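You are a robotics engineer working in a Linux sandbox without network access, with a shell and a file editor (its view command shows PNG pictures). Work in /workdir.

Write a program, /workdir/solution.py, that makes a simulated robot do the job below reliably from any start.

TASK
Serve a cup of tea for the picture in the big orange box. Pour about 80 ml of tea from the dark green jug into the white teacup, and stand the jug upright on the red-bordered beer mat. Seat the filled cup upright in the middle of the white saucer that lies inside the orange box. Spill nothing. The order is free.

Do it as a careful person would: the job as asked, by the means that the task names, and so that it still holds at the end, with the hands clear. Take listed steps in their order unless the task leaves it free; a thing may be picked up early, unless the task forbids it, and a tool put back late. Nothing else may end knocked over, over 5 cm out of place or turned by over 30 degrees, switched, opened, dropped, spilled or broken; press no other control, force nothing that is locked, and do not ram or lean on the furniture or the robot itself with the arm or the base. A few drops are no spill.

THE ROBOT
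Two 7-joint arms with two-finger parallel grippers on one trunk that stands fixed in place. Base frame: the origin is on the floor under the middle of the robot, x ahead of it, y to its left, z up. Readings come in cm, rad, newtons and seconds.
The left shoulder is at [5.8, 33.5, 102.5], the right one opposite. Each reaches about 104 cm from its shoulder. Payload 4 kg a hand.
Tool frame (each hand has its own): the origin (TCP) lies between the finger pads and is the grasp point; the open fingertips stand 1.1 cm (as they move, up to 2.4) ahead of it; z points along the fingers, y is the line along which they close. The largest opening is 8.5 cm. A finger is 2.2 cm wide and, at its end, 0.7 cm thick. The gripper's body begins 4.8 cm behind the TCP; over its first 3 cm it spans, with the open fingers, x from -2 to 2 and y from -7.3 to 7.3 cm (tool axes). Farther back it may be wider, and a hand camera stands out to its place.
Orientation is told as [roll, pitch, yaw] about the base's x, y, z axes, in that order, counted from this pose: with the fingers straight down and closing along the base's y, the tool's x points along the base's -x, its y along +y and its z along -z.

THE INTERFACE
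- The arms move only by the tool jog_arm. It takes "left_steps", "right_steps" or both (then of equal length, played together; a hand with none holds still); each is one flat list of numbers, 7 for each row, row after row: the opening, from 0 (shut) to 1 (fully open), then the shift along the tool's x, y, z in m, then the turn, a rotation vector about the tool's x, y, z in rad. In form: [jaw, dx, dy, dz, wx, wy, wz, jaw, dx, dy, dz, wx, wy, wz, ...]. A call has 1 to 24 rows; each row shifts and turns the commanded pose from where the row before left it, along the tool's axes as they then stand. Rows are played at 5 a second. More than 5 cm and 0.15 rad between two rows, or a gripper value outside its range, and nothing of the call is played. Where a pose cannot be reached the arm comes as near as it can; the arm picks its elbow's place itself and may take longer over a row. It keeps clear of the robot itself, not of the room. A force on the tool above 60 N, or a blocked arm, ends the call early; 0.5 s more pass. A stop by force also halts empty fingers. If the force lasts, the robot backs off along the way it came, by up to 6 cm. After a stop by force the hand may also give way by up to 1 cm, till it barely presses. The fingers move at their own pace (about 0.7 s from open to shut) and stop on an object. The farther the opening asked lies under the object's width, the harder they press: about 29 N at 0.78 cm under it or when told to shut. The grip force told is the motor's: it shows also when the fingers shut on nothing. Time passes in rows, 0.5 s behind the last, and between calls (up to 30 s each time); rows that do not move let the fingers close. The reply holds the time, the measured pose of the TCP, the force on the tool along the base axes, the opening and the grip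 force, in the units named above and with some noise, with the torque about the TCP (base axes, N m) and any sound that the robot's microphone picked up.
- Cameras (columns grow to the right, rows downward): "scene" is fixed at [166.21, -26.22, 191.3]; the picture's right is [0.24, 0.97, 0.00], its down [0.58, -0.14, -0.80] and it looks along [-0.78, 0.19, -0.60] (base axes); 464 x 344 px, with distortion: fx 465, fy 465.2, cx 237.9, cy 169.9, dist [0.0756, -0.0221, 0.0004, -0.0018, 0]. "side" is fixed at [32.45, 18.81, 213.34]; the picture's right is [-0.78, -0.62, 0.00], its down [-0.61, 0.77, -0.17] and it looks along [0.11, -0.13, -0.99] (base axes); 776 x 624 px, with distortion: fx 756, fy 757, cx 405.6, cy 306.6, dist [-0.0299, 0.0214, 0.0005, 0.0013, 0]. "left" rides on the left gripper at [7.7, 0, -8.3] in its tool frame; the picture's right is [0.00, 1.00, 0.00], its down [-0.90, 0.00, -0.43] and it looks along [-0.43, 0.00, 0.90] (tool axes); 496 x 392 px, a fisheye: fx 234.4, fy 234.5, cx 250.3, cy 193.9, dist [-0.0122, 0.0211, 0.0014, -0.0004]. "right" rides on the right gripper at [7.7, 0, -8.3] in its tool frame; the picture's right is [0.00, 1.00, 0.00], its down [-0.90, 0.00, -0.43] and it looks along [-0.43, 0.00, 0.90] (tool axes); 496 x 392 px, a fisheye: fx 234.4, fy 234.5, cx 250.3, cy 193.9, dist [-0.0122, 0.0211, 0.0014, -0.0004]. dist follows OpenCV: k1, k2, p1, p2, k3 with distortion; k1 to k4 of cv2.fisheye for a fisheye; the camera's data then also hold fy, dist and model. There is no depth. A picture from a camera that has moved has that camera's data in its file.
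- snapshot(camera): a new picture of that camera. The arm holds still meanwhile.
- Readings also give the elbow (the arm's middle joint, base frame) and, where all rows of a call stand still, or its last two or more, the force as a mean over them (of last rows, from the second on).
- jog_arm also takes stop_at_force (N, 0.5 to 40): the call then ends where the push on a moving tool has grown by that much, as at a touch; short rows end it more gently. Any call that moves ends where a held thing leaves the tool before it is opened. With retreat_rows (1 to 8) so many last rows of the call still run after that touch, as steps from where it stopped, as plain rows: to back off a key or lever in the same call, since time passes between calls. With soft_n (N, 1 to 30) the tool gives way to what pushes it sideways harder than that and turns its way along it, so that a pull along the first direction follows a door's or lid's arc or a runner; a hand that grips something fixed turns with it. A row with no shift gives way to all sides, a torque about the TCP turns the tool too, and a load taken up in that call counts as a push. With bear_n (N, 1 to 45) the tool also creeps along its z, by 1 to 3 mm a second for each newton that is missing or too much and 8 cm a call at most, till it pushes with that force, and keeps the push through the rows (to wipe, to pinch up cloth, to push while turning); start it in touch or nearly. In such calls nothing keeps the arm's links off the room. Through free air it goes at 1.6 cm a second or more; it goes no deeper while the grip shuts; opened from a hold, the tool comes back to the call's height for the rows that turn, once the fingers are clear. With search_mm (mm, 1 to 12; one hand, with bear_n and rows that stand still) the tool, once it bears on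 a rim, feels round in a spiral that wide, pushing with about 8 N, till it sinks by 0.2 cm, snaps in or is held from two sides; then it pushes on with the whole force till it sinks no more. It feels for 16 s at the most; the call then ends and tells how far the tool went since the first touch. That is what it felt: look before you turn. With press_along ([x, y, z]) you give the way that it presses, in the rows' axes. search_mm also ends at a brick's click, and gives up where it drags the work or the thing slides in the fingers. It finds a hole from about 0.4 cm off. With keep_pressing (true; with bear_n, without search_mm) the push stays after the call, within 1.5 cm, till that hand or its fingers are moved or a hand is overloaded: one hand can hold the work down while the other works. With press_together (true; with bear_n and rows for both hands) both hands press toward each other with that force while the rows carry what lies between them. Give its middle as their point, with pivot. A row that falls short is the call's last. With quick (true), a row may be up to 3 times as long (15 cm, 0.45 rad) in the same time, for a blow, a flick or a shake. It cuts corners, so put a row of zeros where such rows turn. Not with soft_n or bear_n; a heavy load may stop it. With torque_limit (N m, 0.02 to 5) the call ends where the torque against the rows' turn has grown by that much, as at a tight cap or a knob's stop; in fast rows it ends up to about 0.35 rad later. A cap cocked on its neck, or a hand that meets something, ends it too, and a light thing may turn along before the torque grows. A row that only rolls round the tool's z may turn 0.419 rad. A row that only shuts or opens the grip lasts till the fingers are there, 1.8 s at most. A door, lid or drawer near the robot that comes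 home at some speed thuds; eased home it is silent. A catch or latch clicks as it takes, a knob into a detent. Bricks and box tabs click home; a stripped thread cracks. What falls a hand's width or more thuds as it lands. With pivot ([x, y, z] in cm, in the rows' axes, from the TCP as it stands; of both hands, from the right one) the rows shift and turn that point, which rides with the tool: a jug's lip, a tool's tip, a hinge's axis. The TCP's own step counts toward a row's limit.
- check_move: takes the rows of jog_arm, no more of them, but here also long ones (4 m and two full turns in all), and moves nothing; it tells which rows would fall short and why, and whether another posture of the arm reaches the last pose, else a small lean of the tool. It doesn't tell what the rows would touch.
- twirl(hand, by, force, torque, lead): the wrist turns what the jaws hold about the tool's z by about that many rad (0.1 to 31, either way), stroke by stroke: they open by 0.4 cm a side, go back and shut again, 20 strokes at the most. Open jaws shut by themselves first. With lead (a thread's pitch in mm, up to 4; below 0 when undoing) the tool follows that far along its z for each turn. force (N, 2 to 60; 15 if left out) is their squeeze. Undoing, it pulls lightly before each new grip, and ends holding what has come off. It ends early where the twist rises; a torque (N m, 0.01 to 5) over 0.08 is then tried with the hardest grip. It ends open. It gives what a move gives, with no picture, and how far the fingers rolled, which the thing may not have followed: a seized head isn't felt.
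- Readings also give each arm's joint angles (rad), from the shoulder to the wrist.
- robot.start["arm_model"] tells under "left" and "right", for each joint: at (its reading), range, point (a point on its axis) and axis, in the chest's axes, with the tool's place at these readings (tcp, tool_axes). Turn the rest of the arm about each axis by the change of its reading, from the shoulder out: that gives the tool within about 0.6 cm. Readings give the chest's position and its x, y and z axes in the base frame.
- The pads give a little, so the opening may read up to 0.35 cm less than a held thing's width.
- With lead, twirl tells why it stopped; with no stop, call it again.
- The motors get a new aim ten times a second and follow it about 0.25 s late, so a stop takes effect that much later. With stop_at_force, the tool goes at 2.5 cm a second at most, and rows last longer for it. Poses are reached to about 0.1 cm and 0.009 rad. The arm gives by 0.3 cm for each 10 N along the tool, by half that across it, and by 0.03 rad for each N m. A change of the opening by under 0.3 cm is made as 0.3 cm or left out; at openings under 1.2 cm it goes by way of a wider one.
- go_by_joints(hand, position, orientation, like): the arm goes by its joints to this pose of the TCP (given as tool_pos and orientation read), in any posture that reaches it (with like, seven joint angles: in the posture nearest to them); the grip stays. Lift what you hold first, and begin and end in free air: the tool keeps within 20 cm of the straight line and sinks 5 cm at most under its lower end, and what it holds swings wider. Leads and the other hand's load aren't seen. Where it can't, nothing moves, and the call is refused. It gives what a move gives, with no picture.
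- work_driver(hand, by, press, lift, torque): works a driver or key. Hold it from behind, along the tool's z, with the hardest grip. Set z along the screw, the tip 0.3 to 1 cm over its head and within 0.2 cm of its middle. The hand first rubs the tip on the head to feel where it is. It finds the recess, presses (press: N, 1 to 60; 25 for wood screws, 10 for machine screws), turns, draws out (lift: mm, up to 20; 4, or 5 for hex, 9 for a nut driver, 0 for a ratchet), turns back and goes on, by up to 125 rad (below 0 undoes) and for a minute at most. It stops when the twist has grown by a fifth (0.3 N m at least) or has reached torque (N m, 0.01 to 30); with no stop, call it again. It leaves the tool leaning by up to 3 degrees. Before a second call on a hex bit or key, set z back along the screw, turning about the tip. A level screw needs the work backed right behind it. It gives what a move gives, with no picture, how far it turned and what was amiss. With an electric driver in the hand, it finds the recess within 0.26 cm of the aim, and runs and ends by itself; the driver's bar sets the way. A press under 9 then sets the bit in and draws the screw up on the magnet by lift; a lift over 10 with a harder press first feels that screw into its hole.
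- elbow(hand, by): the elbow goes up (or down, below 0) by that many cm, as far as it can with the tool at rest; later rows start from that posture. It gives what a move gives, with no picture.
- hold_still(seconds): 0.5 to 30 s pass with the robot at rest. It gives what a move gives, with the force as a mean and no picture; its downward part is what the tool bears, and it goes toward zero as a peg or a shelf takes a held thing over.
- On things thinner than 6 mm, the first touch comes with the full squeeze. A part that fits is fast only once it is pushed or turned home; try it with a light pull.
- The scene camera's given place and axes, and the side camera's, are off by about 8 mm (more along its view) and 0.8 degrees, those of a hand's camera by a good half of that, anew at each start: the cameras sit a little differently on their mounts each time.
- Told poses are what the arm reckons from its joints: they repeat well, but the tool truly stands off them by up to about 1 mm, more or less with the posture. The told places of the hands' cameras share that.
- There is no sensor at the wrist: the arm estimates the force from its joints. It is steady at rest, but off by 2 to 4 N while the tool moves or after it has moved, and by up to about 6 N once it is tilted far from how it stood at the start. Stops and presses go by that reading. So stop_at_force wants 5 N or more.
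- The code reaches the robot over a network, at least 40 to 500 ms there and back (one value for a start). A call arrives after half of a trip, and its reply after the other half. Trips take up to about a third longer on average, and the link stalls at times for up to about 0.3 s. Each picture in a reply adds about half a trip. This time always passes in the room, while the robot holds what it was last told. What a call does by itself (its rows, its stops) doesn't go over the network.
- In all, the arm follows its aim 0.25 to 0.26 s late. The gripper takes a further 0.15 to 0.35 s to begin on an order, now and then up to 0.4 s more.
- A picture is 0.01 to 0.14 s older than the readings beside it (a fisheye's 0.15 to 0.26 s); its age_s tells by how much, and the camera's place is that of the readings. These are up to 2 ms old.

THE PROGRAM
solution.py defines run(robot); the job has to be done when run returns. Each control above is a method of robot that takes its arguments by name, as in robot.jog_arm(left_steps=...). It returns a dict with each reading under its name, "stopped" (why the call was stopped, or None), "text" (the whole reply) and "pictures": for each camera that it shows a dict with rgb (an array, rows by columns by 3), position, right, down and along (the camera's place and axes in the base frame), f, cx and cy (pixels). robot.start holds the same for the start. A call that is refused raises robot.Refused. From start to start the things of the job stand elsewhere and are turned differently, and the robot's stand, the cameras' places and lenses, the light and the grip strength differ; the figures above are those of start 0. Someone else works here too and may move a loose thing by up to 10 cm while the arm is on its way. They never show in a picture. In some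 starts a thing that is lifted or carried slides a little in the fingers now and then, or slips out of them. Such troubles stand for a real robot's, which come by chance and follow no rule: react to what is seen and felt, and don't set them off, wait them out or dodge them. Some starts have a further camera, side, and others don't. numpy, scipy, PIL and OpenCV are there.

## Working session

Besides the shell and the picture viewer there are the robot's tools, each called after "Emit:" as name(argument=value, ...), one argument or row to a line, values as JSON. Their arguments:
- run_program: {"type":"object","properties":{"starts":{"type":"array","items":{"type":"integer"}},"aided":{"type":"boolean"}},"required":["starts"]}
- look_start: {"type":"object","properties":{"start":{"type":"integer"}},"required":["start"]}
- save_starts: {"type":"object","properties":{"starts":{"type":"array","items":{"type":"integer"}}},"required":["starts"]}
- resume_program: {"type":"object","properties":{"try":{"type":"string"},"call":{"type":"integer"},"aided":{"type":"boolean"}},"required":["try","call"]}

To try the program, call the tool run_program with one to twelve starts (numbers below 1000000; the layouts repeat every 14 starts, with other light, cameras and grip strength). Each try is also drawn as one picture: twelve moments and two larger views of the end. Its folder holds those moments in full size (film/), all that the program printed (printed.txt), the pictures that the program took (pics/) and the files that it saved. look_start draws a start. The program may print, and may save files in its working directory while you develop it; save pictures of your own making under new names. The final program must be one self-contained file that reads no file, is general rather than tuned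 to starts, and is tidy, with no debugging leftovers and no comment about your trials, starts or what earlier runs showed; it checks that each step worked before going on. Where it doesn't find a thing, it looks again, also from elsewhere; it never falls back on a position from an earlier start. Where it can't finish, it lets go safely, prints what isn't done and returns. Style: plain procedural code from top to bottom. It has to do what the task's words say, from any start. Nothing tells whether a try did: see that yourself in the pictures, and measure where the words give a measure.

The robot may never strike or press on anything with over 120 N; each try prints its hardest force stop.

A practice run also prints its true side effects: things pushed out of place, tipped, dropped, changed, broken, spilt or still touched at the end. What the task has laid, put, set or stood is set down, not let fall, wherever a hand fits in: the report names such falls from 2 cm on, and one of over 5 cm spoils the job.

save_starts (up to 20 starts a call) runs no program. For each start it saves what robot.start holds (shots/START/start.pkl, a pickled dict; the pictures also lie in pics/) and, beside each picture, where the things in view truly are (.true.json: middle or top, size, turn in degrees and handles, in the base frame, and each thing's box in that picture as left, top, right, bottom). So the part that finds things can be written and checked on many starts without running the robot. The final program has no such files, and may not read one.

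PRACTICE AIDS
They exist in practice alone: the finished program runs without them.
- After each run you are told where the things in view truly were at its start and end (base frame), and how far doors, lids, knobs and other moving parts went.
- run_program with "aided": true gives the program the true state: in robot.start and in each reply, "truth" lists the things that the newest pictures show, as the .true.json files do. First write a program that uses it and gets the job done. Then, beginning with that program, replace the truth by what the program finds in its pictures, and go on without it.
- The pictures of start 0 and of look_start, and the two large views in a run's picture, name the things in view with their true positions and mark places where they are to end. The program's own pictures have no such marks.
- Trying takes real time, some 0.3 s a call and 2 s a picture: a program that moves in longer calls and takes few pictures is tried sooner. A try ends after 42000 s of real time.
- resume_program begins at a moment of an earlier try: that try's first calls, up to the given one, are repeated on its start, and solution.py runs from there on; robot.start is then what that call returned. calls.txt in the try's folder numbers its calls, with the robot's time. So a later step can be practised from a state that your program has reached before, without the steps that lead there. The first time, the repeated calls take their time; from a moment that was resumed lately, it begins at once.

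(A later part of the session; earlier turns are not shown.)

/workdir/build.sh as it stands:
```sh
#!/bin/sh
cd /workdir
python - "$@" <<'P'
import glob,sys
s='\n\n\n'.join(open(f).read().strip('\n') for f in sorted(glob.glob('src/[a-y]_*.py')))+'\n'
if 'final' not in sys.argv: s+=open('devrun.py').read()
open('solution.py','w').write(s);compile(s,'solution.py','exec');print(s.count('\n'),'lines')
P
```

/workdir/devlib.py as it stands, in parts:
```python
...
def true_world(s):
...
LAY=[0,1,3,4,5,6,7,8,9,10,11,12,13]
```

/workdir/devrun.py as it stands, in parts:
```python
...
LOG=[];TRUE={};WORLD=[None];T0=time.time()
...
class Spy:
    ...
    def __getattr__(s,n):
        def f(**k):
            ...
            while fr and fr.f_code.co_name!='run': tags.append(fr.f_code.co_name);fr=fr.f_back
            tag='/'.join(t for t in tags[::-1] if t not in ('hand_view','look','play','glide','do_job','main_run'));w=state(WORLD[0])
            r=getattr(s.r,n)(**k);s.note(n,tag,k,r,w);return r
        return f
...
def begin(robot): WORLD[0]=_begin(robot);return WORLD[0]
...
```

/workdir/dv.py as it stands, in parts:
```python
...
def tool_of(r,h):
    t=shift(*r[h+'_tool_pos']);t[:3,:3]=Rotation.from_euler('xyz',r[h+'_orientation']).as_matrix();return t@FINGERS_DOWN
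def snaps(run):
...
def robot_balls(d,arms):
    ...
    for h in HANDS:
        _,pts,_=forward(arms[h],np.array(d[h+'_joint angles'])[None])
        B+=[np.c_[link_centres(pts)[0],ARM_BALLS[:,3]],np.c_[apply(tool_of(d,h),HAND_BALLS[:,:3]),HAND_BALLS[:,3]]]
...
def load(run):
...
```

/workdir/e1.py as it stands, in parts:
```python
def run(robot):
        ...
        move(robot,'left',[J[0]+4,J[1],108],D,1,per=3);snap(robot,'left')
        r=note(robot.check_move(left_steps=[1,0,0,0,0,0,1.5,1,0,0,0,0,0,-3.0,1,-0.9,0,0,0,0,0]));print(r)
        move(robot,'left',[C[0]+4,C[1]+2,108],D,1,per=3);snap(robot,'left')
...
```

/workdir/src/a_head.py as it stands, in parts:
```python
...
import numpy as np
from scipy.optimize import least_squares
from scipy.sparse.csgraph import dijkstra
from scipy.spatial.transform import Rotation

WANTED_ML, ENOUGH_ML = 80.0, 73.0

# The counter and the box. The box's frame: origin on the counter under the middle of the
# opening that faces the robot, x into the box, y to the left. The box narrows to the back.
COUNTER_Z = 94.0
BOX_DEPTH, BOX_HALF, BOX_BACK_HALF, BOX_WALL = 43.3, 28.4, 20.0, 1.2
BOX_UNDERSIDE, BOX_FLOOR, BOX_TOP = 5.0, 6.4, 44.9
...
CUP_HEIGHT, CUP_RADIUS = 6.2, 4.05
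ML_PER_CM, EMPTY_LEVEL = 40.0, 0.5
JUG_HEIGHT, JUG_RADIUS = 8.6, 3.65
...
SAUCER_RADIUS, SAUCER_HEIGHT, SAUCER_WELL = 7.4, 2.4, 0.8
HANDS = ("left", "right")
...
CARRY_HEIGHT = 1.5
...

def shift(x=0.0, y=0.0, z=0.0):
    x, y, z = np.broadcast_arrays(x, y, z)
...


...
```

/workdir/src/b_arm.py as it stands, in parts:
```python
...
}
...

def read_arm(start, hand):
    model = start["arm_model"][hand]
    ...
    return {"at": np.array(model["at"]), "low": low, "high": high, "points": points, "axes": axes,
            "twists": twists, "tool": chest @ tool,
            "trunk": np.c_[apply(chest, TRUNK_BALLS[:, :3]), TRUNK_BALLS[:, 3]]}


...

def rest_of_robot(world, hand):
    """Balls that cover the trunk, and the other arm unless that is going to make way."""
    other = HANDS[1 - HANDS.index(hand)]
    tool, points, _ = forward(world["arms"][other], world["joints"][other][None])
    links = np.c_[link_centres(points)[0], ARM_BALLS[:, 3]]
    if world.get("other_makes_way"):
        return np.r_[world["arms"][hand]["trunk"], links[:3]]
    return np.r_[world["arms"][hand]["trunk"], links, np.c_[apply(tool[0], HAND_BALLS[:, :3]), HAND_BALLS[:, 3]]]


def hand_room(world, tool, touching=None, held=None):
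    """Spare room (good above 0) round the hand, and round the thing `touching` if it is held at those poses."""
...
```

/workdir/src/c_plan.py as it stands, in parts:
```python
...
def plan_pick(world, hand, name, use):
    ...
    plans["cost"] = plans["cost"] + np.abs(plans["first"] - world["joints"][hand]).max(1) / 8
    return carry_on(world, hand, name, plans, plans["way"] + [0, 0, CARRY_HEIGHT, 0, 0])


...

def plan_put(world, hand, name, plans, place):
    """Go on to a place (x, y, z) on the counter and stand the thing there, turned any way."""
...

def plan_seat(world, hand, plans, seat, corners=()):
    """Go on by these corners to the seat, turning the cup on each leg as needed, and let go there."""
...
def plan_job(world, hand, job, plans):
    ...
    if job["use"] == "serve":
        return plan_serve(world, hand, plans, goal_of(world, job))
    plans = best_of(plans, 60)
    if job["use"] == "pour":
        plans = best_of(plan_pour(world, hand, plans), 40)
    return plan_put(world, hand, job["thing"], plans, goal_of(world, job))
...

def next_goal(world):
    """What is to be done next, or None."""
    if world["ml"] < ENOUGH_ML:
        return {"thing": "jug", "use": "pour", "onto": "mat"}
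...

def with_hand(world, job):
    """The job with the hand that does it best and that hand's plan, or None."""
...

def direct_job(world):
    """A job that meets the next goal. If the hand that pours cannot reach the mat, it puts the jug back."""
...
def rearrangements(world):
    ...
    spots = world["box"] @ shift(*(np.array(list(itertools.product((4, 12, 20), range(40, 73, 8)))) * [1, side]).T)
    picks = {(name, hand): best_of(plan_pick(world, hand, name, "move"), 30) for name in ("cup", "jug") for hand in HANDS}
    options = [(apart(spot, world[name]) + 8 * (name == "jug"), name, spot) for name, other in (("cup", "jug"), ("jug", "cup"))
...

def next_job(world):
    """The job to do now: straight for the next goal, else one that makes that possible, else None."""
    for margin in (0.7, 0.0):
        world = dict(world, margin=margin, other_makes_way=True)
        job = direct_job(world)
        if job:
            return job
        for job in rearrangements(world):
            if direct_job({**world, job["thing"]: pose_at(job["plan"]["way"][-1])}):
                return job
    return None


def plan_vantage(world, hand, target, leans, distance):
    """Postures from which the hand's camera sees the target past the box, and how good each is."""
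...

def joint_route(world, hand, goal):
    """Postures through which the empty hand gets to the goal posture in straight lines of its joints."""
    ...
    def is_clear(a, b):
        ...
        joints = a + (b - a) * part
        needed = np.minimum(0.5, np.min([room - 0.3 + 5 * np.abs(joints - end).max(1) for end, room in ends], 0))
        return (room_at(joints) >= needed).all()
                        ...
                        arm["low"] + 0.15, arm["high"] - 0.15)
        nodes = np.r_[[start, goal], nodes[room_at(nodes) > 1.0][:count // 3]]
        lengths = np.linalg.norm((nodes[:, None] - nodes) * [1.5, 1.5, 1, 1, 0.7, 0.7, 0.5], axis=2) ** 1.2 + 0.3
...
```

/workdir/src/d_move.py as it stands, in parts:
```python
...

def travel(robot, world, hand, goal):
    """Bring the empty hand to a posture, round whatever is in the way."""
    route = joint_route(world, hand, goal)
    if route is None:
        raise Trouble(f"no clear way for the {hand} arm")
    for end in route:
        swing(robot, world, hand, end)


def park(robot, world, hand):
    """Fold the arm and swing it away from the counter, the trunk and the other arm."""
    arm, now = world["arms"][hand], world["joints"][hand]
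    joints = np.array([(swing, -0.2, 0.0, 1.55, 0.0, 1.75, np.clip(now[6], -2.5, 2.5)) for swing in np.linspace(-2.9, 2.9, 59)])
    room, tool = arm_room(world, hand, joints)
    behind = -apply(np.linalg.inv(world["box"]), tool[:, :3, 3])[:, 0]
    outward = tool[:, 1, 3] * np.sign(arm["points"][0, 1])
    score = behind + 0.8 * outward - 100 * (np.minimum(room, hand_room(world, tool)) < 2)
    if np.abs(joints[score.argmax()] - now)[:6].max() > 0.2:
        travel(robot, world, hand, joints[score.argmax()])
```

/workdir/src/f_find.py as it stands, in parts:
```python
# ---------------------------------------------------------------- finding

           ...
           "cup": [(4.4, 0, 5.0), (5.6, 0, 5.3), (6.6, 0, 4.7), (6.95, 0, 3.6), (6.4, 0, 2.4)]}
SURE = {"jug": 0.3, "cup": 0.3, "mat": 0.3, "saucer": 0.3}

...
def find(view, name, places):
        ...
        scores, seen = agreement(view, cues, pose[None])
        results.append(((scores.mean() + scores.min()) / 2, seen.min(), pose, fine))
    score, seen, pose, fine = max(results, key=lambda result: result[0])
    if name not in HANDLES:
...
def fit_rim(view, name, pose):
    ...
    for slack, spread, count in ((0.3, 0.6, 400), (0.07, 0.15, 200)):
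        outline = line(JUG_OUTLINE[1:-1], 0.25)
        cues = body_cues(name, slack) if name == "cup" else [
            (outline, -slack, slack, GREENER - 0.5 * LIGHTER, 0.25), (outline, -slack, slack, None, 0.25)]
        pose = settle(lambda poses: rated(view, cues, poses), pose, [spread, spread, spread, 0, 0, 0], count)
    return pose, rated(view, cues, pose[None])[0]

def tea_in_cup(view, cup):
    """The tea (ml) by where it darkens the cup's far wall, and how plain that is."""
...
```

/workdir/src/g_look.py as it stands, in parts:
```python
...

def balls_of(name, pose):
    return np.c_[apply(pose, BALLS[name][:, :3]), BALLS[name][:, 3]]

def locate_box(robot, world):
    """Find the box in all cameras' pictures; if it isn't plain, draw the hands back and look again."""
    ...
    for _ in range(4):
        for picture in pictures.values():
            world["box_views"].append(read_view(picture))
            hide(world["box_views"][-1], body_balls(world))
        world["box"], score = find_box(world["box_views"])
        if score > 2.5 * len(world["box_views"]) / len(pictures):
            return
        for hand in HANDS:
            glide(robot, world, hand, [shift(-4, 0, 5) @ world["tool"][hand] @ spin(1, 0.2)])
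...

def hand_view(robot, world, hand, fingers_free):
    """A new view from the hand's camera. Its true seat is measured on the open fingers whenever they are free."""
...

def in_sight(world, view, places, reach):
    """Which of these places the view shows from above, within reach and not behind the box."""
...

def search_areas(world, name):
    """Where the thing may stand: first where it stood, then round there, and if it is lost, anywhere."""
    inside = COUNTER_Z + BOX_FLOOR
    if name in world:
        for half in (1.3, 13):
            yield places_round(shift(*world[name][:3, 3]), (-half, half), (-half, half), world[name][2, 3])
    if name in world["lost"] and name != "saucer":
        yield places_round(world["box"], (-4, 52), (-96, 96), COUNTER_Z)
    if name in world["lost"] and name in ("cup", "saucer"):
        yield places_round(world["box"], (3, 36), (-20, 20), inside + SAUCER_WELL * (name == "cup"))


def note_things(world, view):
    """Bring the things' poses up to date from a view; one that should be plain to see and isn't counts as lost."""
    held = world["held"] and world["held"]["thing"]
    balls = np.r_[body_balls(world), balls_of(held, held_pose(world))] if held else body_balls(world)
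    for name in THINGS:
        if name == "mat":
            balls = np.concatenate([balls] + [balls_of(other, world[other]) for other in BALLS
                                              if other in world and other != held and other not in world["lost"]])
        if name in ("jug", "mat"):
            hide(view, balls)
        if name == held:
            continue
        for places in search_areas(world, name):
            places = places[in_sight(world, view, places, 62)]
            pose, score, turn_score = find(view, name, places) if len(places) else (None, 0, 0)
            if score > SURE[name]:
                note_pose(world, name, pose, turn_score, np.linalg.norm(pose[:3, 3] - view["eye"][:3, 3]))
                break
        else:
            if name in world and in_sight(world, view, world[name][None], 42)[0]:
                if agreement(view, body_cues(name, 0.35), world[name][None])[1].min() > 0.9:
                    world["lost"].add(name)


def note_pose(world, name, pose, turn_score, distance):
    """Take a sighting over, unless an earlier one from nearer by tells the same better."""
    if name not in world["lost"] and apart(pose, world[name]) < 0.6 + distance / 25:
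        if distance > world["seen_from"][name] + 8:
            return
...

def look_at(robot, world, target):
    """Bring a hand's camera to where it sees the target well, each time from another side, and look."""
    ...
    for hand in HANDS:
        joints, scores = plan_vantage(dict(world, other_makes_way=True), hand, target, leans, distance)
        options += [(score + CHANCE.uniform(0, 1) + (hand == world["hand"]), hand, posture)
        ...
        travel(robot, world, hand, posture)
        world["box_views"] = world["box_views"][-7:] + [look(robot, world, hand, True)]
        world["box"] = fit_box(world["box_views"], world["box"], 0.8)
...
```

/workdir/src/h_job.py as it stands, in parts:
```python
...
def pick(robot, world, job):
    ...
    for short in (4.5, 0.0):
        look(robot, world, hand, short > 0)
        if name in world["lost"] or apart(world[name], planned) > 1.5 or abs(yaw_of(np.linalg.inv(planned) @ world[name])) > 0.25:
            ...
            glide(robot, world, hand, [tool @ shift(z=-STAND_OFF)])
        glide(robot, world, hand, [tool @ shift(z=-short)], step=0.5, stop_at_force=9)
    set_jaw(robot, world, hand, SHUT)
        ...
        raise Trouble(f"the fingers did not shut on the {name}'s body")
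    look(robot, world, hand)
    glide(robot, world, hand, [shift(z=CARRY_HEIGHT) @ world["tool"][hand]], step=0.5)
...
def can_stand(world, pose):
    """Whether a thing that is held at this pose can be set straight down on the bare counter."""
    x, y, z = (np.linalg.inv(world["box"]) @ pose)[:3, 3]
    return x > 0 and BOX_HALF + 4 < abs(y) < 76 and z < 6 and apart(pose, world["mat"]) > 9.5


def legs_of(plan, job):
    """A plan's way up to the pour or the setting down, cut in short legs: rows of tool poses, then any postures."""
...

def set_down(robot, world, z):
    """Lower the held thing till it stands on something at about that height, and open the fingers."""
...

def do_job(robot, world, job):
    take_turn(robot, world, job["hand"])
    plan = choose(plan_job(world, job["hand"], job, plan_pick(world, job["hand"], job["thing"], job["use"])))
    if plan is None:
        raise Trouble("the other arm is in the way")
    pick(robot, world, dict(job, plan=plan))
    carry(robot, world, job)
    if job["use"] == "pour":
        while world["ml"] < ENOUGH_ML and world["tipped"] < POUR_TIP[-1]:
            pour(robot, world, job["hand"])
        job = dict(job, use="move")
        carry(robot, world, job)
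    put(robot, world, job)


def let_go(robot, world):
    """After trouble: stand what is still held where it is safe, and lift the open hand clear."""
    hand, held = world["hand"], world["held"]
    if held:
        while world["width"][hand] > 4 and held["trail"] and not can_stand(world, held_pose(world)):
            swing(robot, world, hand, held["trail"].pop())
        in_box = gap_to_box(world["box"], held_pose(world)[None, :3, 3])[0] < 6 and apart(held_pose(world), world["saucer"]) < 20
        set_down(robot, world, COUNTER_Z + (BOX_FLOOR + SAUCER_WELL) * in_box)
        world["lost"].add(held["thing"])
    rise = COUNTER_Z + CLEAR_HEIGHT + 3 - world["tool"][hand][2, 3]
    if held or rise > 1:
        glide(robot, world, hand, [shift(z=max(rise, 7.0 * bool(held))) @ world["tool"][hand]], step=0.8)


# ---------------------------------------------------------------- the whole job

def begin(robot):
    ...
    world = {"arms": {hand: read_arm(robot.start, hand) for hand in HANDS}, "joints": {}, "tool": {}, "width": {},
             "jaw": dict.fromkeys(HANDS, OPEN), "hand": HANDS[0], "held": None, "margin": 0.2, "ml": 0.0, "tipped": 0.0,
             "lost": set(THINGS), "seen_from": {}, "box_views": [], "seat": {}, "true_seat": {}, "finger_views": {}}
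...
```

```bash
cd /workdir && cat > d2.py <<'E'
exec(open('dv.py').read())
for run in ('010_start6','009_start6'):
  L=pickle.load(open(f'runs/{run}/log.pkl','rb'));T={}
  for i,(n,t,k,r) in enumerate(L):
    T.update({x['name']:x for x in r.get('truth') or []})
    if 'left_width' in r: R=r
    if R['left_width']<8.3 and (n=='snapshot' or r['stopped']):
        j=T['water jug'];print(i,n[:4],t,R['time_s'],R['left_width'],'rel',R and (tool_of(R,'left')[:3,:3].T@(np.array(j['centre'])-R['left_tool_pos'])),'foot',j['foot_top_z'][0],'tilt',j.get('tilt'),(r['stopped'] or '')[:90])
E
OMP_NUM_THREADS=1 python d2.py | head -40
```

```text
11 snap grip 16.1 6.6 rel [-1.91 -0.01  0.18] foot 94.0 tilt 0 
13 snap b 5.6 35 17.9 6.6 rel [-1.8  -0.01  0.15] foot 96.5 tilt 0 
15 snap tip 21.1 6.6 rel [-1.86  0.02  0.21] foot 96.8 tilt 15 
17 snap tip 24.2 6.6 rel [-1.86  0.03  0.25] foot 97.5 tilt 28 
19 snap tip 27.3 6.6 rel [-1.79 -0.04  0.19] foot 96.5 tilt 0 
31 snap grip 43.0 6.73 rel [-1.6   0.02 -0.27] foot 94.0 tilt 0 
33 snap b 5.0 35 44.7 6.73 rel [-1.58  0.05 -0.35] foot 96.5 tilt 1 
35 snap tip 47.8 6.73 rel [-1.59 -0.01 -0.25] foot 96.7 tilt 15 
37 snap tip 51.0 6.73 rel [-1.7  -0.04 -0.29] foot 97.5 tilt 28 
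39 snap tip 54.1 6.57 rel [-1.74 -0.01  0.38] foot 95.8 tilt 1 
41 jog_  56.6 6.57 rel [-1.84  0.04  0.4 ] foot 94.0 tilt 0 stopped in row 4 (left hand): the force on the tool changed by as much as was asked; the c
51 snap grip 68.6 6.6 rel [-1.19 -0.    0.26] foot 94.0 tilt 0 
53 snap b 4.4 35 70.5 6.6 rel [-1.2  -0.01  0.27] foot 96.5 tilt 0 
55 snap tip 73.7 6.6 rel [-1.22  0.05  0.19] foot 96.7 tilt 15 
57 snap tip 76.8 6.6 rel [-1.26 -0.06  0.23] foot 97.4 tilt 28 
59 snap tip 79.9 6.6 rel [-1.22  0.04  0.23] foot 96.5 tilt 0 
71 snap grip 96.2 6.83 rel [-1.54  0.   -0.17] foot 94.0 tilt 0 
73 snap b 4.4 25 98.0 6.83 rel [-1.57 -0.01 -0.17] foot 96.2 tilt 0 
75 snap tip 101.2 6.83 rel [-1.46  0.05 -0.14] foot 96.7 tilt 15 
76 jog_  104.5 5.54 rel [-3.75  0.07  5.41] foot 94.0 tilt 0 stopped in row 12 (left hand): the held thing left the tool; the commanded pose is now the
77 snap tip 104.5 5.54 rel [-3.75  0.07  5.41] foot 94.0 tilt 0 
78 jog_  106.2 0.0 rel [-6.25 -0.06  3.88] foot 94.0 tilt 0 stopped in row 5 (left hand): the held thing left the tool; the commanded pose is now the 
79 snap tip 106.2 0.0 rel [-6.25 -0.06  3.88] foot 94.0 tilt 0 
80 jog_  107.6 0.0 rel [-6.75 -0.06  2.06] foot 94.0 tilt 0 stopped in row 3 (left hand): the held thing left the tool; the commanded pose is now the 
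90 snap grip 120.5 6.44 rel [-1.35 -0.01  0.78] foot 94.0 tilt 0 
92 snap b 4.8 45 123.0 6.2 rel [-3.12  0.1   2.4 ] foot 94.0 tilt 0 
94 snap tip 126.1 6.2 rel [-2.99  0.11  2.55] foot 94.5 tilt 13 
96 snap tip 129.2 6.2 rel [-2.71  0.1   3.04] foot 95.3 tilt 18 
98 snap tip 132.4 6.2 rel [-2.89  0.12  2.78] foot 93.6 tilt 5 
100 jog_  135.3 6.07 rel [-2.13  0.42  1.93] foot 94.1 tilt 1 stopped in row 3 (left hand): the force on the tool changed by as much as was asked; the c
110 snap grip 147.4 6.67 rel [-1.02 -0.    0.04] foot 94.0 tilt 0 
112 snap b 3.6 30 149.1 6.67 rel [-1.05  0.03  0.06] foot 96.4 tilt 1 
114 snap tip 152.2 6.67 rel [-0.98 -0.01  0.09] foot 96.8 tilt 15 
116 snap tip 155.4 6.67 rel [-0.97 -0.04  0.07] foot 97.5 tilt 28 
118 snap tip 158.5 6.67 rel [-0.98 -0.04  0.04] foot 96.5 tilt 0 
9 snap grip 15.7 6.24 rel [-3.    0.03  2.93] foot 94.0 tilt 0 
10 jog_  17.7 1.19 rel [-4.63  0.53  7.25] foot 94.0 tilt 0 stopped in row 5 (left hand): the held thing left the tool; the commanded pose is now the 
18 snap grip 30.6 6.24 rel [-3.48  0.02  2.16] foot 94.0 tilt 0 
20 snap neck 7.9 40 32.3 6.24 rel [-3.47 -0.02  2.19] foot 98.4 tilt 0 
22 snap tip 35.5 6.24 rel [-3.24 -0.03  2.46] foot 98.9 tilt 16 
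```

```bash
cd /workdir && cp -r src src_bak1 && python - <<'E'
def sub(f,*pairs):
    s=open('src/'+f).read()
    for a,b in zip(pairs[::2],pairs[1::2]):
        if isinstance(a,tuple):
            i=s.index(a[0]);j=s.index(a[1],i) if a[1] else len(s);s=s[:i]+b+s[j:]
        else:
            assert s.count(a)==1,(f,a,s.count(a));s=s.replace(a,b)
    open('src/'+f,'w').write(s)
sub('a_head.py','from scipy.optimize import least_squares\n','','ML_PER_CM, EMPTY_LEVEL = 40.0, 0.5','ML_PER_CM, EMPTY_LEVEL = 40.0, 0.47',
'''def shift(x''','''def other(hand):
    return HANDS[1 - HANDS.index(hand)]


def shift(x''')
sub('b_arm.py',('def rest_of_robot','def hand_room'),'''def rest_of_robot(world, hand):
    """Balls that cover the trunk, and the other arm if its posture is given."""
    trunk = world["arms"][hand]["trunk"]
    if other(hand) not in world["joints"]:
        return trunk
    tool, points, _ = forward(world["arms"][other(hand)], world["joints"][other(hand)][None])
    return np.r_[trunk, np.c_[link_centres(points)[0], ARM_BALLS[:, 3]], placed(HAND_BALLS, tool[0])]


''','def read_arm(','''def placed(balls, pose):
    return np.c_[apply(pose, balls[:, :3]), balls[:, 3]]


def read_arm(''','''chest @ tool,
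            "trunk": np.c_[apply(chest, TRUNK_BALLS[:, :3]), TRUNK_BALLS[:, 3]]}''','''chest @ tool, "trunk": placed(TRUNK_BALLS, chest)}''')
sub('c_plan.py',
'''    return carry_on(world, hand, name, plans, plans["way"] + [0, 0, CARRY_HEIGHT, 0, 0])
''','''    plans = carry_on(world, hand, name, plans, plans["way"] + [0, 0, CARRY_HEIGHT, 0, 0])
    return dict(plans, way=plans["way"][:, 1:])
''',
('def plan_put','def plan_seat'),'''def plan_put(world, hand, name, plans, place, turned=None):
    """Go on to a place (x, y, z) on the counter and stand the thing there, turned any way unless a yaw is given."""
    plans, yaw = with_turns(plans)
    if turned is not None:
        near = np.abs(wrap(yaw - turned)) < 0.2
        plans, yaw = rows_of(plans, near), (yaw + wrap(turned - yaw))[near]
    plans = carry_low(world, hand, name, plans, stations(place[0], place[1], place[2] + CARRY_HEIGHT, yaw))
    return plan_release(world, hand, name, plans, place[2])


''',
'plans, goal_of(world, job))\n\n\ndef choose','plans, goal_of(world, job), job.get("yaw"))\n\n\ndef choose',
'if world["ml"] < ENOUGH_ML:','if world["ml"] < ENOUGH_ML and world["tipped"] < POUR_TIP[-1]:',
('def with_hand','def direct_job'),'''def parking(world, hand):
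    """A folded posture that is swung away from the counter, the trunk and the other arm."""
    joints = np.array([(turn, -0.2, 0.0, 1.55, 0.0, 1.75, 0.0) for turn in np.linspace(-2.8, 2.8, 57)])
    room, tool = arm_room(dict(world, joints={}), hand, joints)
    behind = -apply(np.linalg.inv(world["box"]), tool[:, :3, 3])[:, 0]
    outward = tool[:, 1, 3] * np.sign(world["arms"][hand]["points"][0, 1])
    return joints[np.argmax(behind + 0.8 * outward - 100 * (np.minimum(room, hand_room(world, tool)) < 2))]


def left_to(world, hand):
    """The world as it will be once the other arm is parked."""
    return dict(world, joints={hand: world["joints"][hand], other(hand): parking(world, other(hand))})


def with_hand(world, job):
    """The job with the hand that does it best and that hand's plan, or None."""
    found = []
    for hand in HANDS:
        free = left_to(world, hand)
        plan = choose(plan_job(free, hand, job, plan_pick(free, hand, job["thing"], job["use"])))
        found += [dict(job, hand=hand, plan=plan)] if plan else []
    return max(found, key=lambda option: merit(option["plan"]), default=None)


''',
('    picks = {(name','def next_job'),'''    free = {hand: left_to(world, hand) for hand in HANDS}
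    picks = {(name, hand): best_of(plan_pick(free[hand], hand, name, "move"), 30) for name in BALLS for hand in HANDS}
    options = [(apart(spot, world[name]) + 8 * (name == "jug"), name, spot) for name, beside in (("cup", "jug"), ("jug", "cup"))
               for spot in spots if min(apart(spot, world[beside]) - 3, apart(spot, world["mat"])) > 11]
    for _, name, spot in sorted(options, key=lambda option: option[0]):
        job = {"thing": name, "use": "move", "onto": None, "place": spot[:3, 3]}
        for hand in HANDS:
            plans = plan_put(free[hand], hand, name, picks[name, hand], job["place"])
            for _ in range(1 if name == "cup" else 4):
                plan = choose(plans)
                if plan:
                    yield dict(job, hand=hand, plan=plan, yaw=plan["way"][-1, 3])
                    plans = rows_of(plans, np.abs(wrap(plans["way"][:, -1, 3] - plan["way"][-1, 3])) > 0.8)


''',
('def next_job','def plan_vantage'),'''def next_job(world):
    """The job to do now: straight for the next goal, else one that makes that possible with room to spare."""
    for margin in (0.6, 0.0):
        job = direct_job(dict(world, margin=margin))
        if job:
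            return job
        for job in rearrangements(dict(world, margin=margin)):
            if direct_job({**world, "margin": 2 * margin, job["thing"]: pose_at(job["plan"]["way"][-1])}):
                return job
    raise Trouble(f"the arms find no way to handle the {next_goal(world)['thing']}")


''',
'def joint_route(world, hand, goal):','def joint_route(world, hand, goal, spare=0.5):',
'needed = np.minimum(0.5,','needed = np.minimum(spare,','nodes[room_at(nodes) > 1.0]','nodes[room_at(nodes) > spare + 0.5]')
sub('d_move.py',('def travel',None),'''def travel(robot, world, hand, goal):
    """Bring the empty hand to a posture, round whatever is in the way; if the robot refuses, by a wider way."""
    for spare in (0.5, 2.0, 3.5):
        route = joint_route(world, hand, goal, spare)
        if route is None:
            break
        try:
            for end in route:
                swing(robot, world, hand, end)
            return
        except robot.Refused:
            continue
    raise Trouble(f"no clear way for the {hand} arm")


def park(robot, world, hand):
    if np.abs(parking(world, hand) - world["joints"][hand]).max() > 0.25:
        travel(robot, world, hand, parking(world, hand))
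''')
sub('f_find.py','SURE = {"jug": 0.3, "cup": 0.3, "mat": 0.3, "saucer": 0.3}','SURE = {"jug": 0.32, "cup": 0.28, "mat": 0.42, "saucer": 0.42}',
'results.append(((scores.mean() + scores.min()) / 2, seen.min(), pose, fine))\n    score, seen, pose, fine =','results.append(((scores.mean() + scores.min()) / 2 * (0.7 + 0.3 * seen.min()), pose, fine))\n    score, pose, fine =',
'''        outline = line(JUG_OUTLINE[1:-1], 0.25)
        cues = body_cues(name, slack) if name == "cup" else [
            (outline, -slack, slack, GREENER - 0.5 * LIGHTER, 0.25), (outline, -slack, slack, None, 0.25)]
''','''        cues = body_cues(name, slack) if name == "cup" else [(line(JUG_OUTLINE[1:-1], 0.25), -slack, slack, GREENER, 0.3)]
''',
('def tea_in_cup',None),'''def tea_in_cup(view, cup, least):
    """The tea (ml, no less than least) by where it darkens the cup's far wall, and how plain that is."""
    cup, _ = fit_rim(view, "cup", cup)
    x, y = (np.linalg.inv(cup) @ view["eye"])[:2, 3]
    wall = ring(3.6, 0.0, 40, np.arctan2(-y, -x) - 1.1, np.arctan2(-y, -x) + 1.1)
    amounts = np.arange(least, 190.0)
    scores = rated(view, [(wall, 0.1, -0.1, LIGHTER, 0.3)], cup @ shift(z=EMPTY_LEVEL + amounts / ML_PER_CM))
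    return amounts[scores.argmax()], scores.max()
''')
sub('g_look.py',('def balls_of','def locate_box'),'',
'''        for picture in pictures.values():
            world["box_views"].append(read_view(picture))
            hide(world["box_views"][-1], body_balls(world))
        world["box"], score = find_box(world["box_views"])
        if score > 2.5 * len(world["box_views"]) / len(pictures):
            return
''','''        world["box_views"] += [hide(read_view(picture), body_balls(world)) for picture in pictures.values()]
        box, score = find_box(world["box_views"])
        if score > 2.5 * len(world["box_views"]) / len(pictures):
            world["box"] = box
            return
''',
('def hand_view','def in_sight'),'''def hand_view(robot, world, hand):
    """A new view from the hand's camera. Its true seat is measured on the open hand, in the plainest views of that."""
    view, seat = read_view(robot.snapshot(camera=hand)["pictures"][hand]), world["seat"][hand]
    if not world["held"]:
        views = world["finger_views"][hand] + [dict(view, eye=seat)]
        error = camera_error(views)
        world["finger_views"][hand] = sorted(views, key=lambda each: rated(each, finger_cues(0.07), error[None])[0])[-4:]
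        world["true_seat"][hand] = np.linalg.inv(error) @ seat
    return dict(view, eye=view["eye"] @ np.linalg.inv(seat) @ world["true_seat"][hand])


''',
('def search_areas','def look_at'),'''def search_areas(world, name):
    """Where the thing may stand, and how sure a find there must be: where it stood, round there, and if lost, anywhere."""
    if name in world:
        for half, sure in ((1.3, 0.8 * SURE[name]), (13, SURE[name])):
            yield places_round(shift(*world[name][:3, 3]), (-half, half), (-half, half), world[name][2, 3]), sure
    if name in world["lost"] and name != "saucer":
        yield places_round(world["box"], (-4, 52), (-96, 96), COUNTER_Z), SURE[name]
    if name in world["lost"] and name in ("cup", "saucer"):
        yield places_round(world["box"], (3, 36), (-20, 20), COUNTER_Z + BOX_FLOOR + SAUCER_WELL * (name == "cup")), SURE[name]


def note_things(world, view):
    """Bring the things' poses up to date from a view; one that should be plain to see and isn't counts as lost."""
    held = world["held"] and world["held"]["thing"]
    balls = np.r_[body_balls(world), placed(BALLS[held], held_pose(world))] if held else body_balls(world)
    view = hide(view, balls)
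    for name in THINGS:
        if name == "mat":
            standing = [placed(BALLS[tall], world[tall]) for tall in set(BALLS) - world["lost"] - {held}]
            view = hide(view, np.concatenate([balls] + standing))
        if name == held:
            continue
        for places, sure in search_areas(world, name):
            places = places[in_sight(world, view, places, 62)]
            pose, score, turn_score = find(view, name, places) if len(places) else (None, 0, 0)
            if score > sure:
                note_pose(world, name, pose, turn_score, np.linalg.norm(pose[:3, 3] - view["eye"][:3, 3]))
                break
        else:
            if name in world and in_sight(world, view, world[name][None], 42)[0]:
                if agreement(view, body_cues(name, 0.35), world[name][None])[1].min() > 0.9:
                    world["lost"].add(name)


def note_pose(world, name, pose, turn_score, distance):
    """Take a sighting over, unless an earlier one from nearer by tells the same better."""
    if name in world and apart(pose, world[name]) < 0.6 + distance / 25:
        if name not in world["lost"] and distance > world["seen_from"][name] + 8:
            return
        if turn_score < 0.3:
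            pose = upright(*pose[:3, 3], yaw_of(world[name]))
    world[name], world["seen_from"][name] = pose, distance
    world["lost"].discard(name)


def look(robot, world, hand):
    view = hand_view(robot, world, hand)
    if world["held"]:
        check_grip(world, view)
    note_things(world, view)
    return view


def held_pose(world):
    return world["tool"][world["held"]["hand"]] @ np.linalg.inv(world["held"]["grasp"])


def check_grip(world, view):
    """The jug tapers, so the opening tells when it slides. The cup's slide is seen, and allowed for."""
    held = world["held"]
    pose, score = fit_rim(view, held["thing"], held_pose(world))
    offset = (np.linalg.inv(held_pose(world)) @ pose)[:3, 3]
    narrowed = abs(world["width"][held["hand"]] - held["width"])
    if held["thing"] == "jug":
        if narrowed > 0.1 or np.linalg.norm(offset[:2]) > 1.2:
            raise Trouble("the jug has slid in the fingers")
    elif narrowed > 0.6 or score < 0.25:
        raise Trouble("the cup is not where it was in the fingers")
    elif np.linalg.norm(offset - held.setdefault("offset", offset)) > 0.35:
        held["grasp"] = shift(*held["offset"] - offset) @ held["grasp"]
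        held["slid"] += np.linalg.norm(offset - held["offset"])


''',
'plan_vantage(dict(world, other_makes_way=True), hand','plan_vantage(left_to(world, hand), hand',
'[look(robot, world, hand, True)]','[hide(look(robot, world, hand), body_balls(world))]',
'HANDS[1 - HANDS.index(hand)]','other(hand)')
sub('h_job.py','look(robot, world, hand, short > 0)','look(robot, world, hand)',
' and z < 6 and apart(pose, world["mat"]) > 9.5',' and z < 6',
'''straight down on the bare counter''','straight down on the counter',
('def legs_of','def set_down'),'''def legs_of(world, job):
    """The way from here up to the pour or the setting down, in short legs: rows of tool poses, then any postures."""
    plan, here = job["plan"], station_of(held_pose(world))
    way = plan["way"][:-3 if job["use"] == "pour" else -2 if "path" in plan else -1].copy()
    way[0] = [*here[:3], way[0, 3] + wrap(here[3] - way[0, 3]), 0.0]
    tools = pose_at(spread(way[None], 1.2, 0.05)[0]) @ world["held"]["grasp"]
    return np.array_split(tools, np.ceil(len(tools) / 8)) + list(plan.get("path", [])[1:])


def layout(world, job):
    """What a job's plan rests on: where the other things stand, and how far the held one has slid."""
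    slid = world["held"]["slid"] if world["held"] else 0.0
    return np.array([world[name] for name in THINGS if name != job["thing"]] + [shift(2 * slid)])


def carry(robot, world, job):
    """Carry the held thing on, with a look after each leg; plan anew when something has moved."""
    hand, held = job["hand"], world["held"]
    needed = {job["onto"], "cup" if job["use"] == "pour" else None}
    legs = legs_of(world, job)
    for _ in range(80):
        look(robot, world, hand)
        if held["slid"] > 0.8 and can_stand(world, held_pose(world)):
            raise Trouble(f"the {job['thing']} has slid in the fingers")
        if world["lost"] & needed:
            raise Trouble("no longer in sight: " + ", ".join(sorted(world["lost"])))
        moved = apart(layout(world, job), job["layout"]).max()
        if moved > 0.8:
            plan = choose(plan_job(dict(world, margin=-0.7), hand, job, plan_from_hand(world, hand, job["thing"], held["grasp"])))
            if plan:
                job.update(plan=plan, layout=layout(world, job))
                legs = legs_of(world, job)
            elif moved > 1.6:
                raise Trouble(f"no way on with the {job['thing']}")
        if not legs:
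            return
        leg = legs.pop(0)
        if leg.ndim == 1:
            swing(robot, world, hand, leg)
        else:
            glide(robot, world, hand, leg, step=2.0, turn=0.1)
        held["trail"].append(world["joints"][hand])
    raise Trouble(f"the way with the {job['thing']} does not end")


def tip_jug(robot, world, tip, pace):
    """Tip the held jug about its lip over the cup, at that pace (rad a row)."""
    held, now = world["held"], tilt_of(held_pose(world))
    tips = np.linspace(now, tip, int(abs(tip - now) / pace) + 2)[1:]
    glide(robot, world, held["hand"], pose_at(pour_station(*held["pouring"], tips)) @ held["grasp"], step=2.0, turn=0.1)


def pour(robot, world, hand):
    """Tip the jug in small steps, watching the tea rise in the cup, then right it and measure."""
    cup, tip = world["cup"], max(world["tipped"] - 0.1, np.radians(25))
    world["held"]["pouring"] = cup, yaw_of(held_pose(world))
    tip_jug(robot, world, 0.0, 0.035)
    tip_jug(robot, world, tip, 0.035)
    while True:
        view = look(robot, world, hand)
        if "cup" in world["lost"] or apart(world["cup"], cup) > 1.0:
            raise Trouble("the cup has shifted during the pour")
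        note_tea(world, view)
        if world["ml"] > WANTED_ML - 3 or tip >= POUR_TIP[-1]:
            break
        step = np.clip(0.8 * (WANTED_ML - world["ml"]) / ML_PER_RAD, 0.02, 0.085)
        world["tipped"] = tip = min(max(tip, world["tipped"]) + step, POUR_TIP[-1])
        tip_jug(robot, world, tip, 0.014)
        world["ml"] += ML_PER_RAD * step * (world["ml"] > 0)
        robot.hold_still(seconds=2.0)
    tip_jug(robot, world, 0.0, 0.04)
    robot.hold_still(seconds=1.0)
    note_tea(world, look(robot, world, hand))


def note_tea(world, view):
    """Take the level over where it is plain. The bend at the cup's bottom looks like a level under 20 ml."""
    ml, plain = tea_in_cup(view, world["cup"], max(world["ml"] - 30, 10))
    if plain > 0.36 and ml > 20:
        world["ml"] = ml


''',
'look(robot, world, hand, True)','look(robot, world, hand)',
('def do_job','# ------'),'''def do_job(robot, world, job):
    job["layout"] = layout(world, job)
    take_turn(robot, world, job["hand"])
    pick(robot, world, job)
    carry(robot, world, job)
    if job["use"] == "pour":
        while wants_tea(world):
            pour(robot, world, job["hand"])
        job.update(use="move", plan=dict(job["plan"], way=job["plan"]["way"][-4:]))
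        carry(robot, world, job)
    put(robot, world, job)


def let_go(robot, world):
    """Stand whatever is still held where it is safe, and lift the open hand clear of the things."""
    hand, held = world["hand"], world["held"]
    if held:
        if "pouring" in held and tilt_of(held_pose(world)) > 0.05 and world["width"][hand] > 4:
            tip_jug(robot, world, 0.0, 0.06)
        while world["width"][hand] > 4 and held["trail"] and not can_stand(world, held_pose(world)):
            swing(robot, world, hand, held["trail"].pop())
        in_box = abs((np.linalg.inv(world["box"]) @ held_pose(world))[1, 3]) < BOX_HALF
        set_down(robot, world, COUNTER_Z + (BOX_FLOOR + SAUCER_WELL) * in_box)
        world["lost"].add(held["thing"])
    rise = COUNTER_Z + CLEAR_HEIGHT + 2 - world["tool"][hand][2, 3]
    if held or rise > 1:
        glide(robot, world, hand, [shift(z=max(rise, 7.0 * bool(held))) @ world["tool"][hand]], step=0.8)


''',
'"margin": 0.2, ','',
('def run',None),'''def work(robot, world):
    """Do job after job till a last look at the jug shows that nothing is left to do."""
    looked_back = False
    for _ in range(20):
        try:
            let_go(robot, world)
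            if "box" not in world:
                locate_box(robot, world)
            survey(robot, world)
            if next_goal(world):
                job = next_job(world)
                print(f"The {job['hand']} hand is to {job['use']} the {job['thing']}.")
                do_job(robot, world, job)
            elif looked_back:
                return
            else:
                looked_back = True
                world["lost"].add("jug")
        except (Trouble, robot.Refused) as trouble:
            print("Trouble:", trouble)


def left_undone(world):
    def stands_on(name, base, within):
        return not world["lost"] & {name, base} and apart(world[name], world[base]) < within

    checks = {f"the cup holds about {world['ml']:.0f} ml of tea": abs(world["ml"] - WANTED_ML) < 12,
              "the jug does not stand on the beer mat": stands_on("jug", "mat", ON_MAT),
              "the cup does not sit in the middle of the saucer": stands_on("cup", "saucer", ON_SAUCER)}
    return [fault for fault, good in checks.items() if not good]


def run(robot):
    world = begin(robot)
    work(robot, world)
    try:
        let_go(robot, world)
        if "box" in world:
            park(robot, world, world["hand"])
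    except (Trouble, robot.Refused) as trouble:
        print("Trouble:", trouble)
    faults = left_undone(world)
    print("Not done: " + "; ".join(faults) if faults else f"Done, with about {world['ml']:.0f} ml of tea in the cup.")
''')
sub('c_plan.py','def next_goal','''def wants_tea(world):
    return world["ml"] < ENOUGH_ML and world["tipped"] < POUR_TIP[-1]


def next_goal''','    if world["ml"] < ENOUGH_ML and world["tipped"] < POUR_TIP[-1]:','    if wants_tea(world):','> 1.3:','> ON_MAT:','> 0.7:','> ON_SAUCER:')
sub('a_head.py','WANTED_ML, ENOUGH_ML = 80.0, 73.0\n','WANTED_ML, ENOUGH_ML = 80.0, 73.0\nON_MAT, ON_SAUCER = 1.3, 0.7  # how far off the middle the jug and the cup may seem to stand\n')
s=open('devrun.py').read()
s=s.replace("            r=getattr(s.r,n)(**k);","""            try: r=getattr(s.r,n)(**k)
            except s.Refused as e:
                print('   REFUSED [%d]'%len(LOG),tag,str(e)[:80],w['joints'][w['hand']],np.array(k.get('like',[])));raise
            """).replace("'main_run'","'main_run','work'")
open('devrun.py','w').write(s)
E
cat p2.py; grep -n "balls_of\|other_makes_way" src/*.py *.py | grep -v solution | cut -c1-100
```

```text
exec(open('dv.py').read())
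def sim(w,label):
    w['ml']=0;out=[];t=time.time();low=9
    for _ in range(6):
        if next_goal(w) is None: break
        j=next_job(w)
        if j is None: out.append('STUCK');break
        out.append('%s:%s %s>%s %.1f'%(j['hand'][0],j['use'],j['thing'],j['onto'] or apply(np.linalg.inv(w['box']),j['place'][None])[0,:2].round(),j["plan"]["room"])+"D"*("path" in j["plan"]));w={**w,j["thing"]:pose_at(j["plan"]["way"][-1]),"ml":80 if j["use"]=="pour" else w["ml"]}
    print(label,' | '.join(out),'%.0fs'%(time.time()-t),flush=True)
if __name__=='__main__':
  for s in LAY[int(sys.argv[1])::2]: sim(true_world(s),s)
p1.py:3:    w=true_world(s);w['other_makes_way']=True
p3.py:4:    w=true_world(s);w.update(other_makes_way=True,margin=float(sys.argv[1]),ml=80,jug=w['mat
p4.py:3:    w=true_world(s);w.update(other_makes_way=True,margin=0.0);B=np.linalg.inv(w['box'])
s1.py:8:        balls=np.r_[body_balls(w),balls_of(held,held_pose(w))] if held else body_balls(w)
s1.py:9:        v1=hide(v,balls);v2=hide(v,np.concatenate([balls]+[balls_of(o,W[o]) for o in BALLS i
```

```bash
cd /workdir && sed -i 's/balls_of(held,held_pose(w))/placed(BALLS[held],held_pose(w))/; s/balls_of(o,W\[o\])/placed(BALLS[o],W[o])/' s1.py && cat > fake.py <<'E'
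# kinematic stand-in: fake.py PART NPARTS [noise]
exec(open('dv.py').read())
import builtins
class Fake:
    class Refused(Exception): pass
    def __init__(s,n):
        s.start=start(n);s.W=true_world(n);s.q=s.W['joints'];s.w={h:8.52 for h in HANDS};s.held=None;s.t=0;s.ml=0;s.low=9;s.rng=np.random.default_rng(n)
    def tool(s,h): return forward(s.W['arms'][h],s.q[h][None])[0][0]
    def step(s,h):
        if s.held:
            s.W[s.held[0]]=s.tool(h)@s.held[1]
            if s.held[0]=='jug': s.ml=max(s.ml,215*(tilt_of(s.W['jug'])-.93))
        r=arm_room(s.W,h,s.q[h][None])[0][0];s.low=min(s.low,r)
    def reply(s,stop=None):
        r={'stopped':stop}
        for h in HANDS:
            t,p,_=forward(s.W['arms'][h],s.q[h][None]);r.update({h+'_tool_pos':t[0,:3,3],h+'_orientation':Rotation.from_matrix((t[0]@FINGERS_DOWN)[:3,:3]).as_euler('xyz'),h+'_joint angles':s.q[h],h+'_width':s.w[h],h+'_elbow':p[0,3]})
        return r
    def jog_arm(s,**k):
        h='left' if 'left_steps' in k else 'right';t=s.tool(h);s.t+=.7
        for row in np.reshape(k[h+'_steps'],(-1,7)):
            assert np.linalg.norm(row[1:4])<=.05 and np.linalg.norm(row[4:])<=.15,row
            t=t@small_motion(np.r_[row[1:4]*100,row[4:]]);s.t+=.2;a=s.W['arms'][h]
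            for _ in range(2): s.q[h]=np.clip(s.q[h]+joint_step(a,s.q[h][None],t[None])[0],a['low'],a['high'])
            if row[0]<.5 and not s.held:
                n=min(BALLS,key=lambda n:apart(s.W[n],t));s.held=n,np.linalg.inv(s.tool(h))@s.W[n];s.w[h]=6.5 if n=='jug' else 7.95
            if row[0]>.5 and s.held: P=s.W[s.held[0]];s.W[s.held[0]]=upright(*P[:2,3],101.2 if P[2,3]>99 else 94.2 if apart(P,s.W['mat'])<5 else 94,yaw_of(P));s.held=None;s.w[h]=8.52
            s.step(h)
            if s.held and 'stop_at_force' in k and s.W[s.held[0]][2,3]<(101.2 if s.W[s.held[0]][2,3]>99 else 94.1): return s.reply('force')
        return s.reply()
    def go_by_joints(s,hand,position,orientation,like):
        a=s.q[hand];s.t+=1+np.abs(like-a).max()/.3
        for k in np.linspace(0,1,6): s.q[hand]=a+(like-a)*k;s.step(hand)
        return s.reply()
    def hold_still(s,seconds): s.t+=seconds
N=float(sys.argv[3]) if len(sys.argv)>3 else .3
def look(robot,world,hand):
    robot.t+=1
    for n in THINGS:
        if n!=(world['held'] or {}).get('thing') and (n in world['lost'] or apart(robot.W[n],world['tool'][hand])<25):
            d=apart(robot.W[n],world['tool'][hand])+10;world[n]=shift(*robot.rng.normal(size=2)*N*min(d,40)/40)@robot.W[n];world['lost'].discard(n)
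def locate_box(robot,world): world['box']=robot.W['box']@shift(*robot.rng.normal(size=2)*N)
hide=lambda *a:None;fit_box=lambda v,p,s:p
def tea_in_cup(v,c,l): return R.ml,.5
for n in (LAY[int(sys.argv[1])::int(sys.argv[2])] if len(sys.argv)<5 else map(int,sys.argv[4:])):
    R=Fake(n);out=[];print=lambda *a:out.append(' '.join(map(str,a)).replace('The ','').replace(' hand is to','').replace(' the',''));t0=time.time();run(R);print=builtins.print
    print(n,' | '.join(out),'t=%.0f cpu=%.0f low %.1f jug %.1f cup %.1f'%(R.t,time.time()-t0,R.low,apart(R.W['jug'],R.W['mat']),apart(R.W['cup'],R.W['saucer'])),flush=True)
E
export OMP_NUM_THREADS=1; timeout 560 python fake.py 0 2 > my/f0.txt 2>&1 & timeout 560 python fake.py 1 2 > my/f1.txt 2>&1; wait; cat my/f0.txt my/f1.txt | cut -c1-420
```

```text
0 left move jug. | left pour jug. | left serve cup. | Done, with about 79 ml of tea in cup. t=300 cpu=24 low 1.9 jug 0.1 cup 0.1
3 left pour jug. | right serve cup. | Done, with about 79 ml of tea in cup. t=284 cpu=13 low 0.8 jug 0.1 cup 0.1
5 left pour jug. | right serve cup. | Done, with about 79 ml of tea in cup. t=279 cpu=6 low 2.2 jug 0.2 cup 0.1
7 left pour jug. | right serve cup. | Done, with about 79 ml of tea in cup. t=292 cpu=12 low 1.0 jug 0.1 cup 0.3
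9 left move cup. | left pour jug. | left serve cup. | Done, with about 79 ml of tea in cup. t=295 cpu=18 low 0.2 jug 0.1 cup 0.4
11 left pour jug. | right serve cup. | Done, with about 79 ml of tea in cup. t=282 cpu=10 low -0.1 jug 0.1 cup 0.2
13 left move cup. | right pour jug. | right serve cup. | Done, with about 79 ml of tea in cup. t=327 cpu=38 low -0.9 jug 0.1 cup 0.3
1 left pour jug. | right serve cup. | Done, with about 79 ml of tea in cup. t=287 cpu=22 low -2.7 jug 0.1 cup 0.2
4 left move jug. | right pour jug. | right serve cup. | Done, with about 79 ml of tea in cup. t=345 cpu=35 low -0.2 jug 0.2 cup 0.1
6 left pour jug. | right serve cup. | Done, with about 79 ml of tea in cup. t=270 cpu=14 low -1.0 jug 0.2 cup 0.2
8 left pour jug. | left serve cup. | Done, with about 79 ml of tea in cup. t=244 cpu=11 low 0.1 jug 0.2 cup 0.2
10 left move cup. | left pour jug. | left serve cup. | Done, with about 79 ml of tea in cup. t=271 cpu=23 low 0.8 jug 0.2 cup 0.2
12 left pour jug. | right serve cup. | Done, with about 79 ml of tea in cup. t=265 cpu=12 low 0.7 jug 0.2 cup 0.1
```

```bash
cd /workdir && python - <<'E'
s=open('fake.py').read()
s=s.replace("s.low=min(s.low,r)","""f=sys._getframe(2);tag=[]
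        while f.f_code.co_name!='run': tag.append(f.f_code.co_name);f=f.f_back
        if r<s.low: s.low=r;s.where=('/'.join(tag[::-1][1:]),h,s.q[h].round(2),round(s.t))""").replace("flush=True","R.where,flush=True")
open('fake.py','w').write(s)
E
export OMP_NUM_THREADS=1; python fake.py 0 1 .3 1 6 1 & python fake.py 0 1 .3 13 4; wait
```

```text
1 left pour jug. | right serve cup. | Done, with about 79 ml of tea in cup. t=287 cpu=17 low -2.7 jug 0.1 cup 0.2 ('survey/look_at/take_turn/park/travel/swing', 'right', array([ 0.72,  0.21,  1.85,  1.61,  2.94, -1.59,  1.13]), 2)
6 left pour jug. | right serve cup. | Done, with about 79 ml of tea in cup. t=272 cpu=12 low -1.0 jug 0.2 cup 0.2 ('survey/look_at/travel/swing', 'left', array([ 1.09, -0.24,  0.52,  1.3 ,  0.13,  2.05,  2.61]), 18)
13 left move cup. | right pour jug. | right serve cup. | Done, with about 79 ml of tea in cup. t=331 cpu=32 low -0.9 jug 0.1 cup 0.2 ('survey/look_at/travel/swing', 'left', array([ 0.94,  0.57,  0.09,  0.52, -0.06,  2.05,  2.25]), 20)
1 left pour jug. | right serve cup. | Done, with about 79 ml of tea in cup. t=289 cpu=18 low -2.7 jug 0.1 cup 0.2 ('survey/look_at/take_turn/park/travel/swing', 'right', array([ 0.72,  0.21,  1.85,  1.61,  2.94, -1.59,  1.13]), 3)
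4 left move jug. | right pour jug. | right serve cup. | Done, with about 79 ml of tea in cup. t=332 cpu=31 low -0.1 jug 0.1 cup 0.1 ('do_job/pick/set_jaw/play', 'right', array([-0.76, -0.67, -1.28,  2.42,  0.1 ,  0.49, -1.15]), 252)
```

```bash
cd /workdir && ./build.sh
```

```text
1491 lines
```

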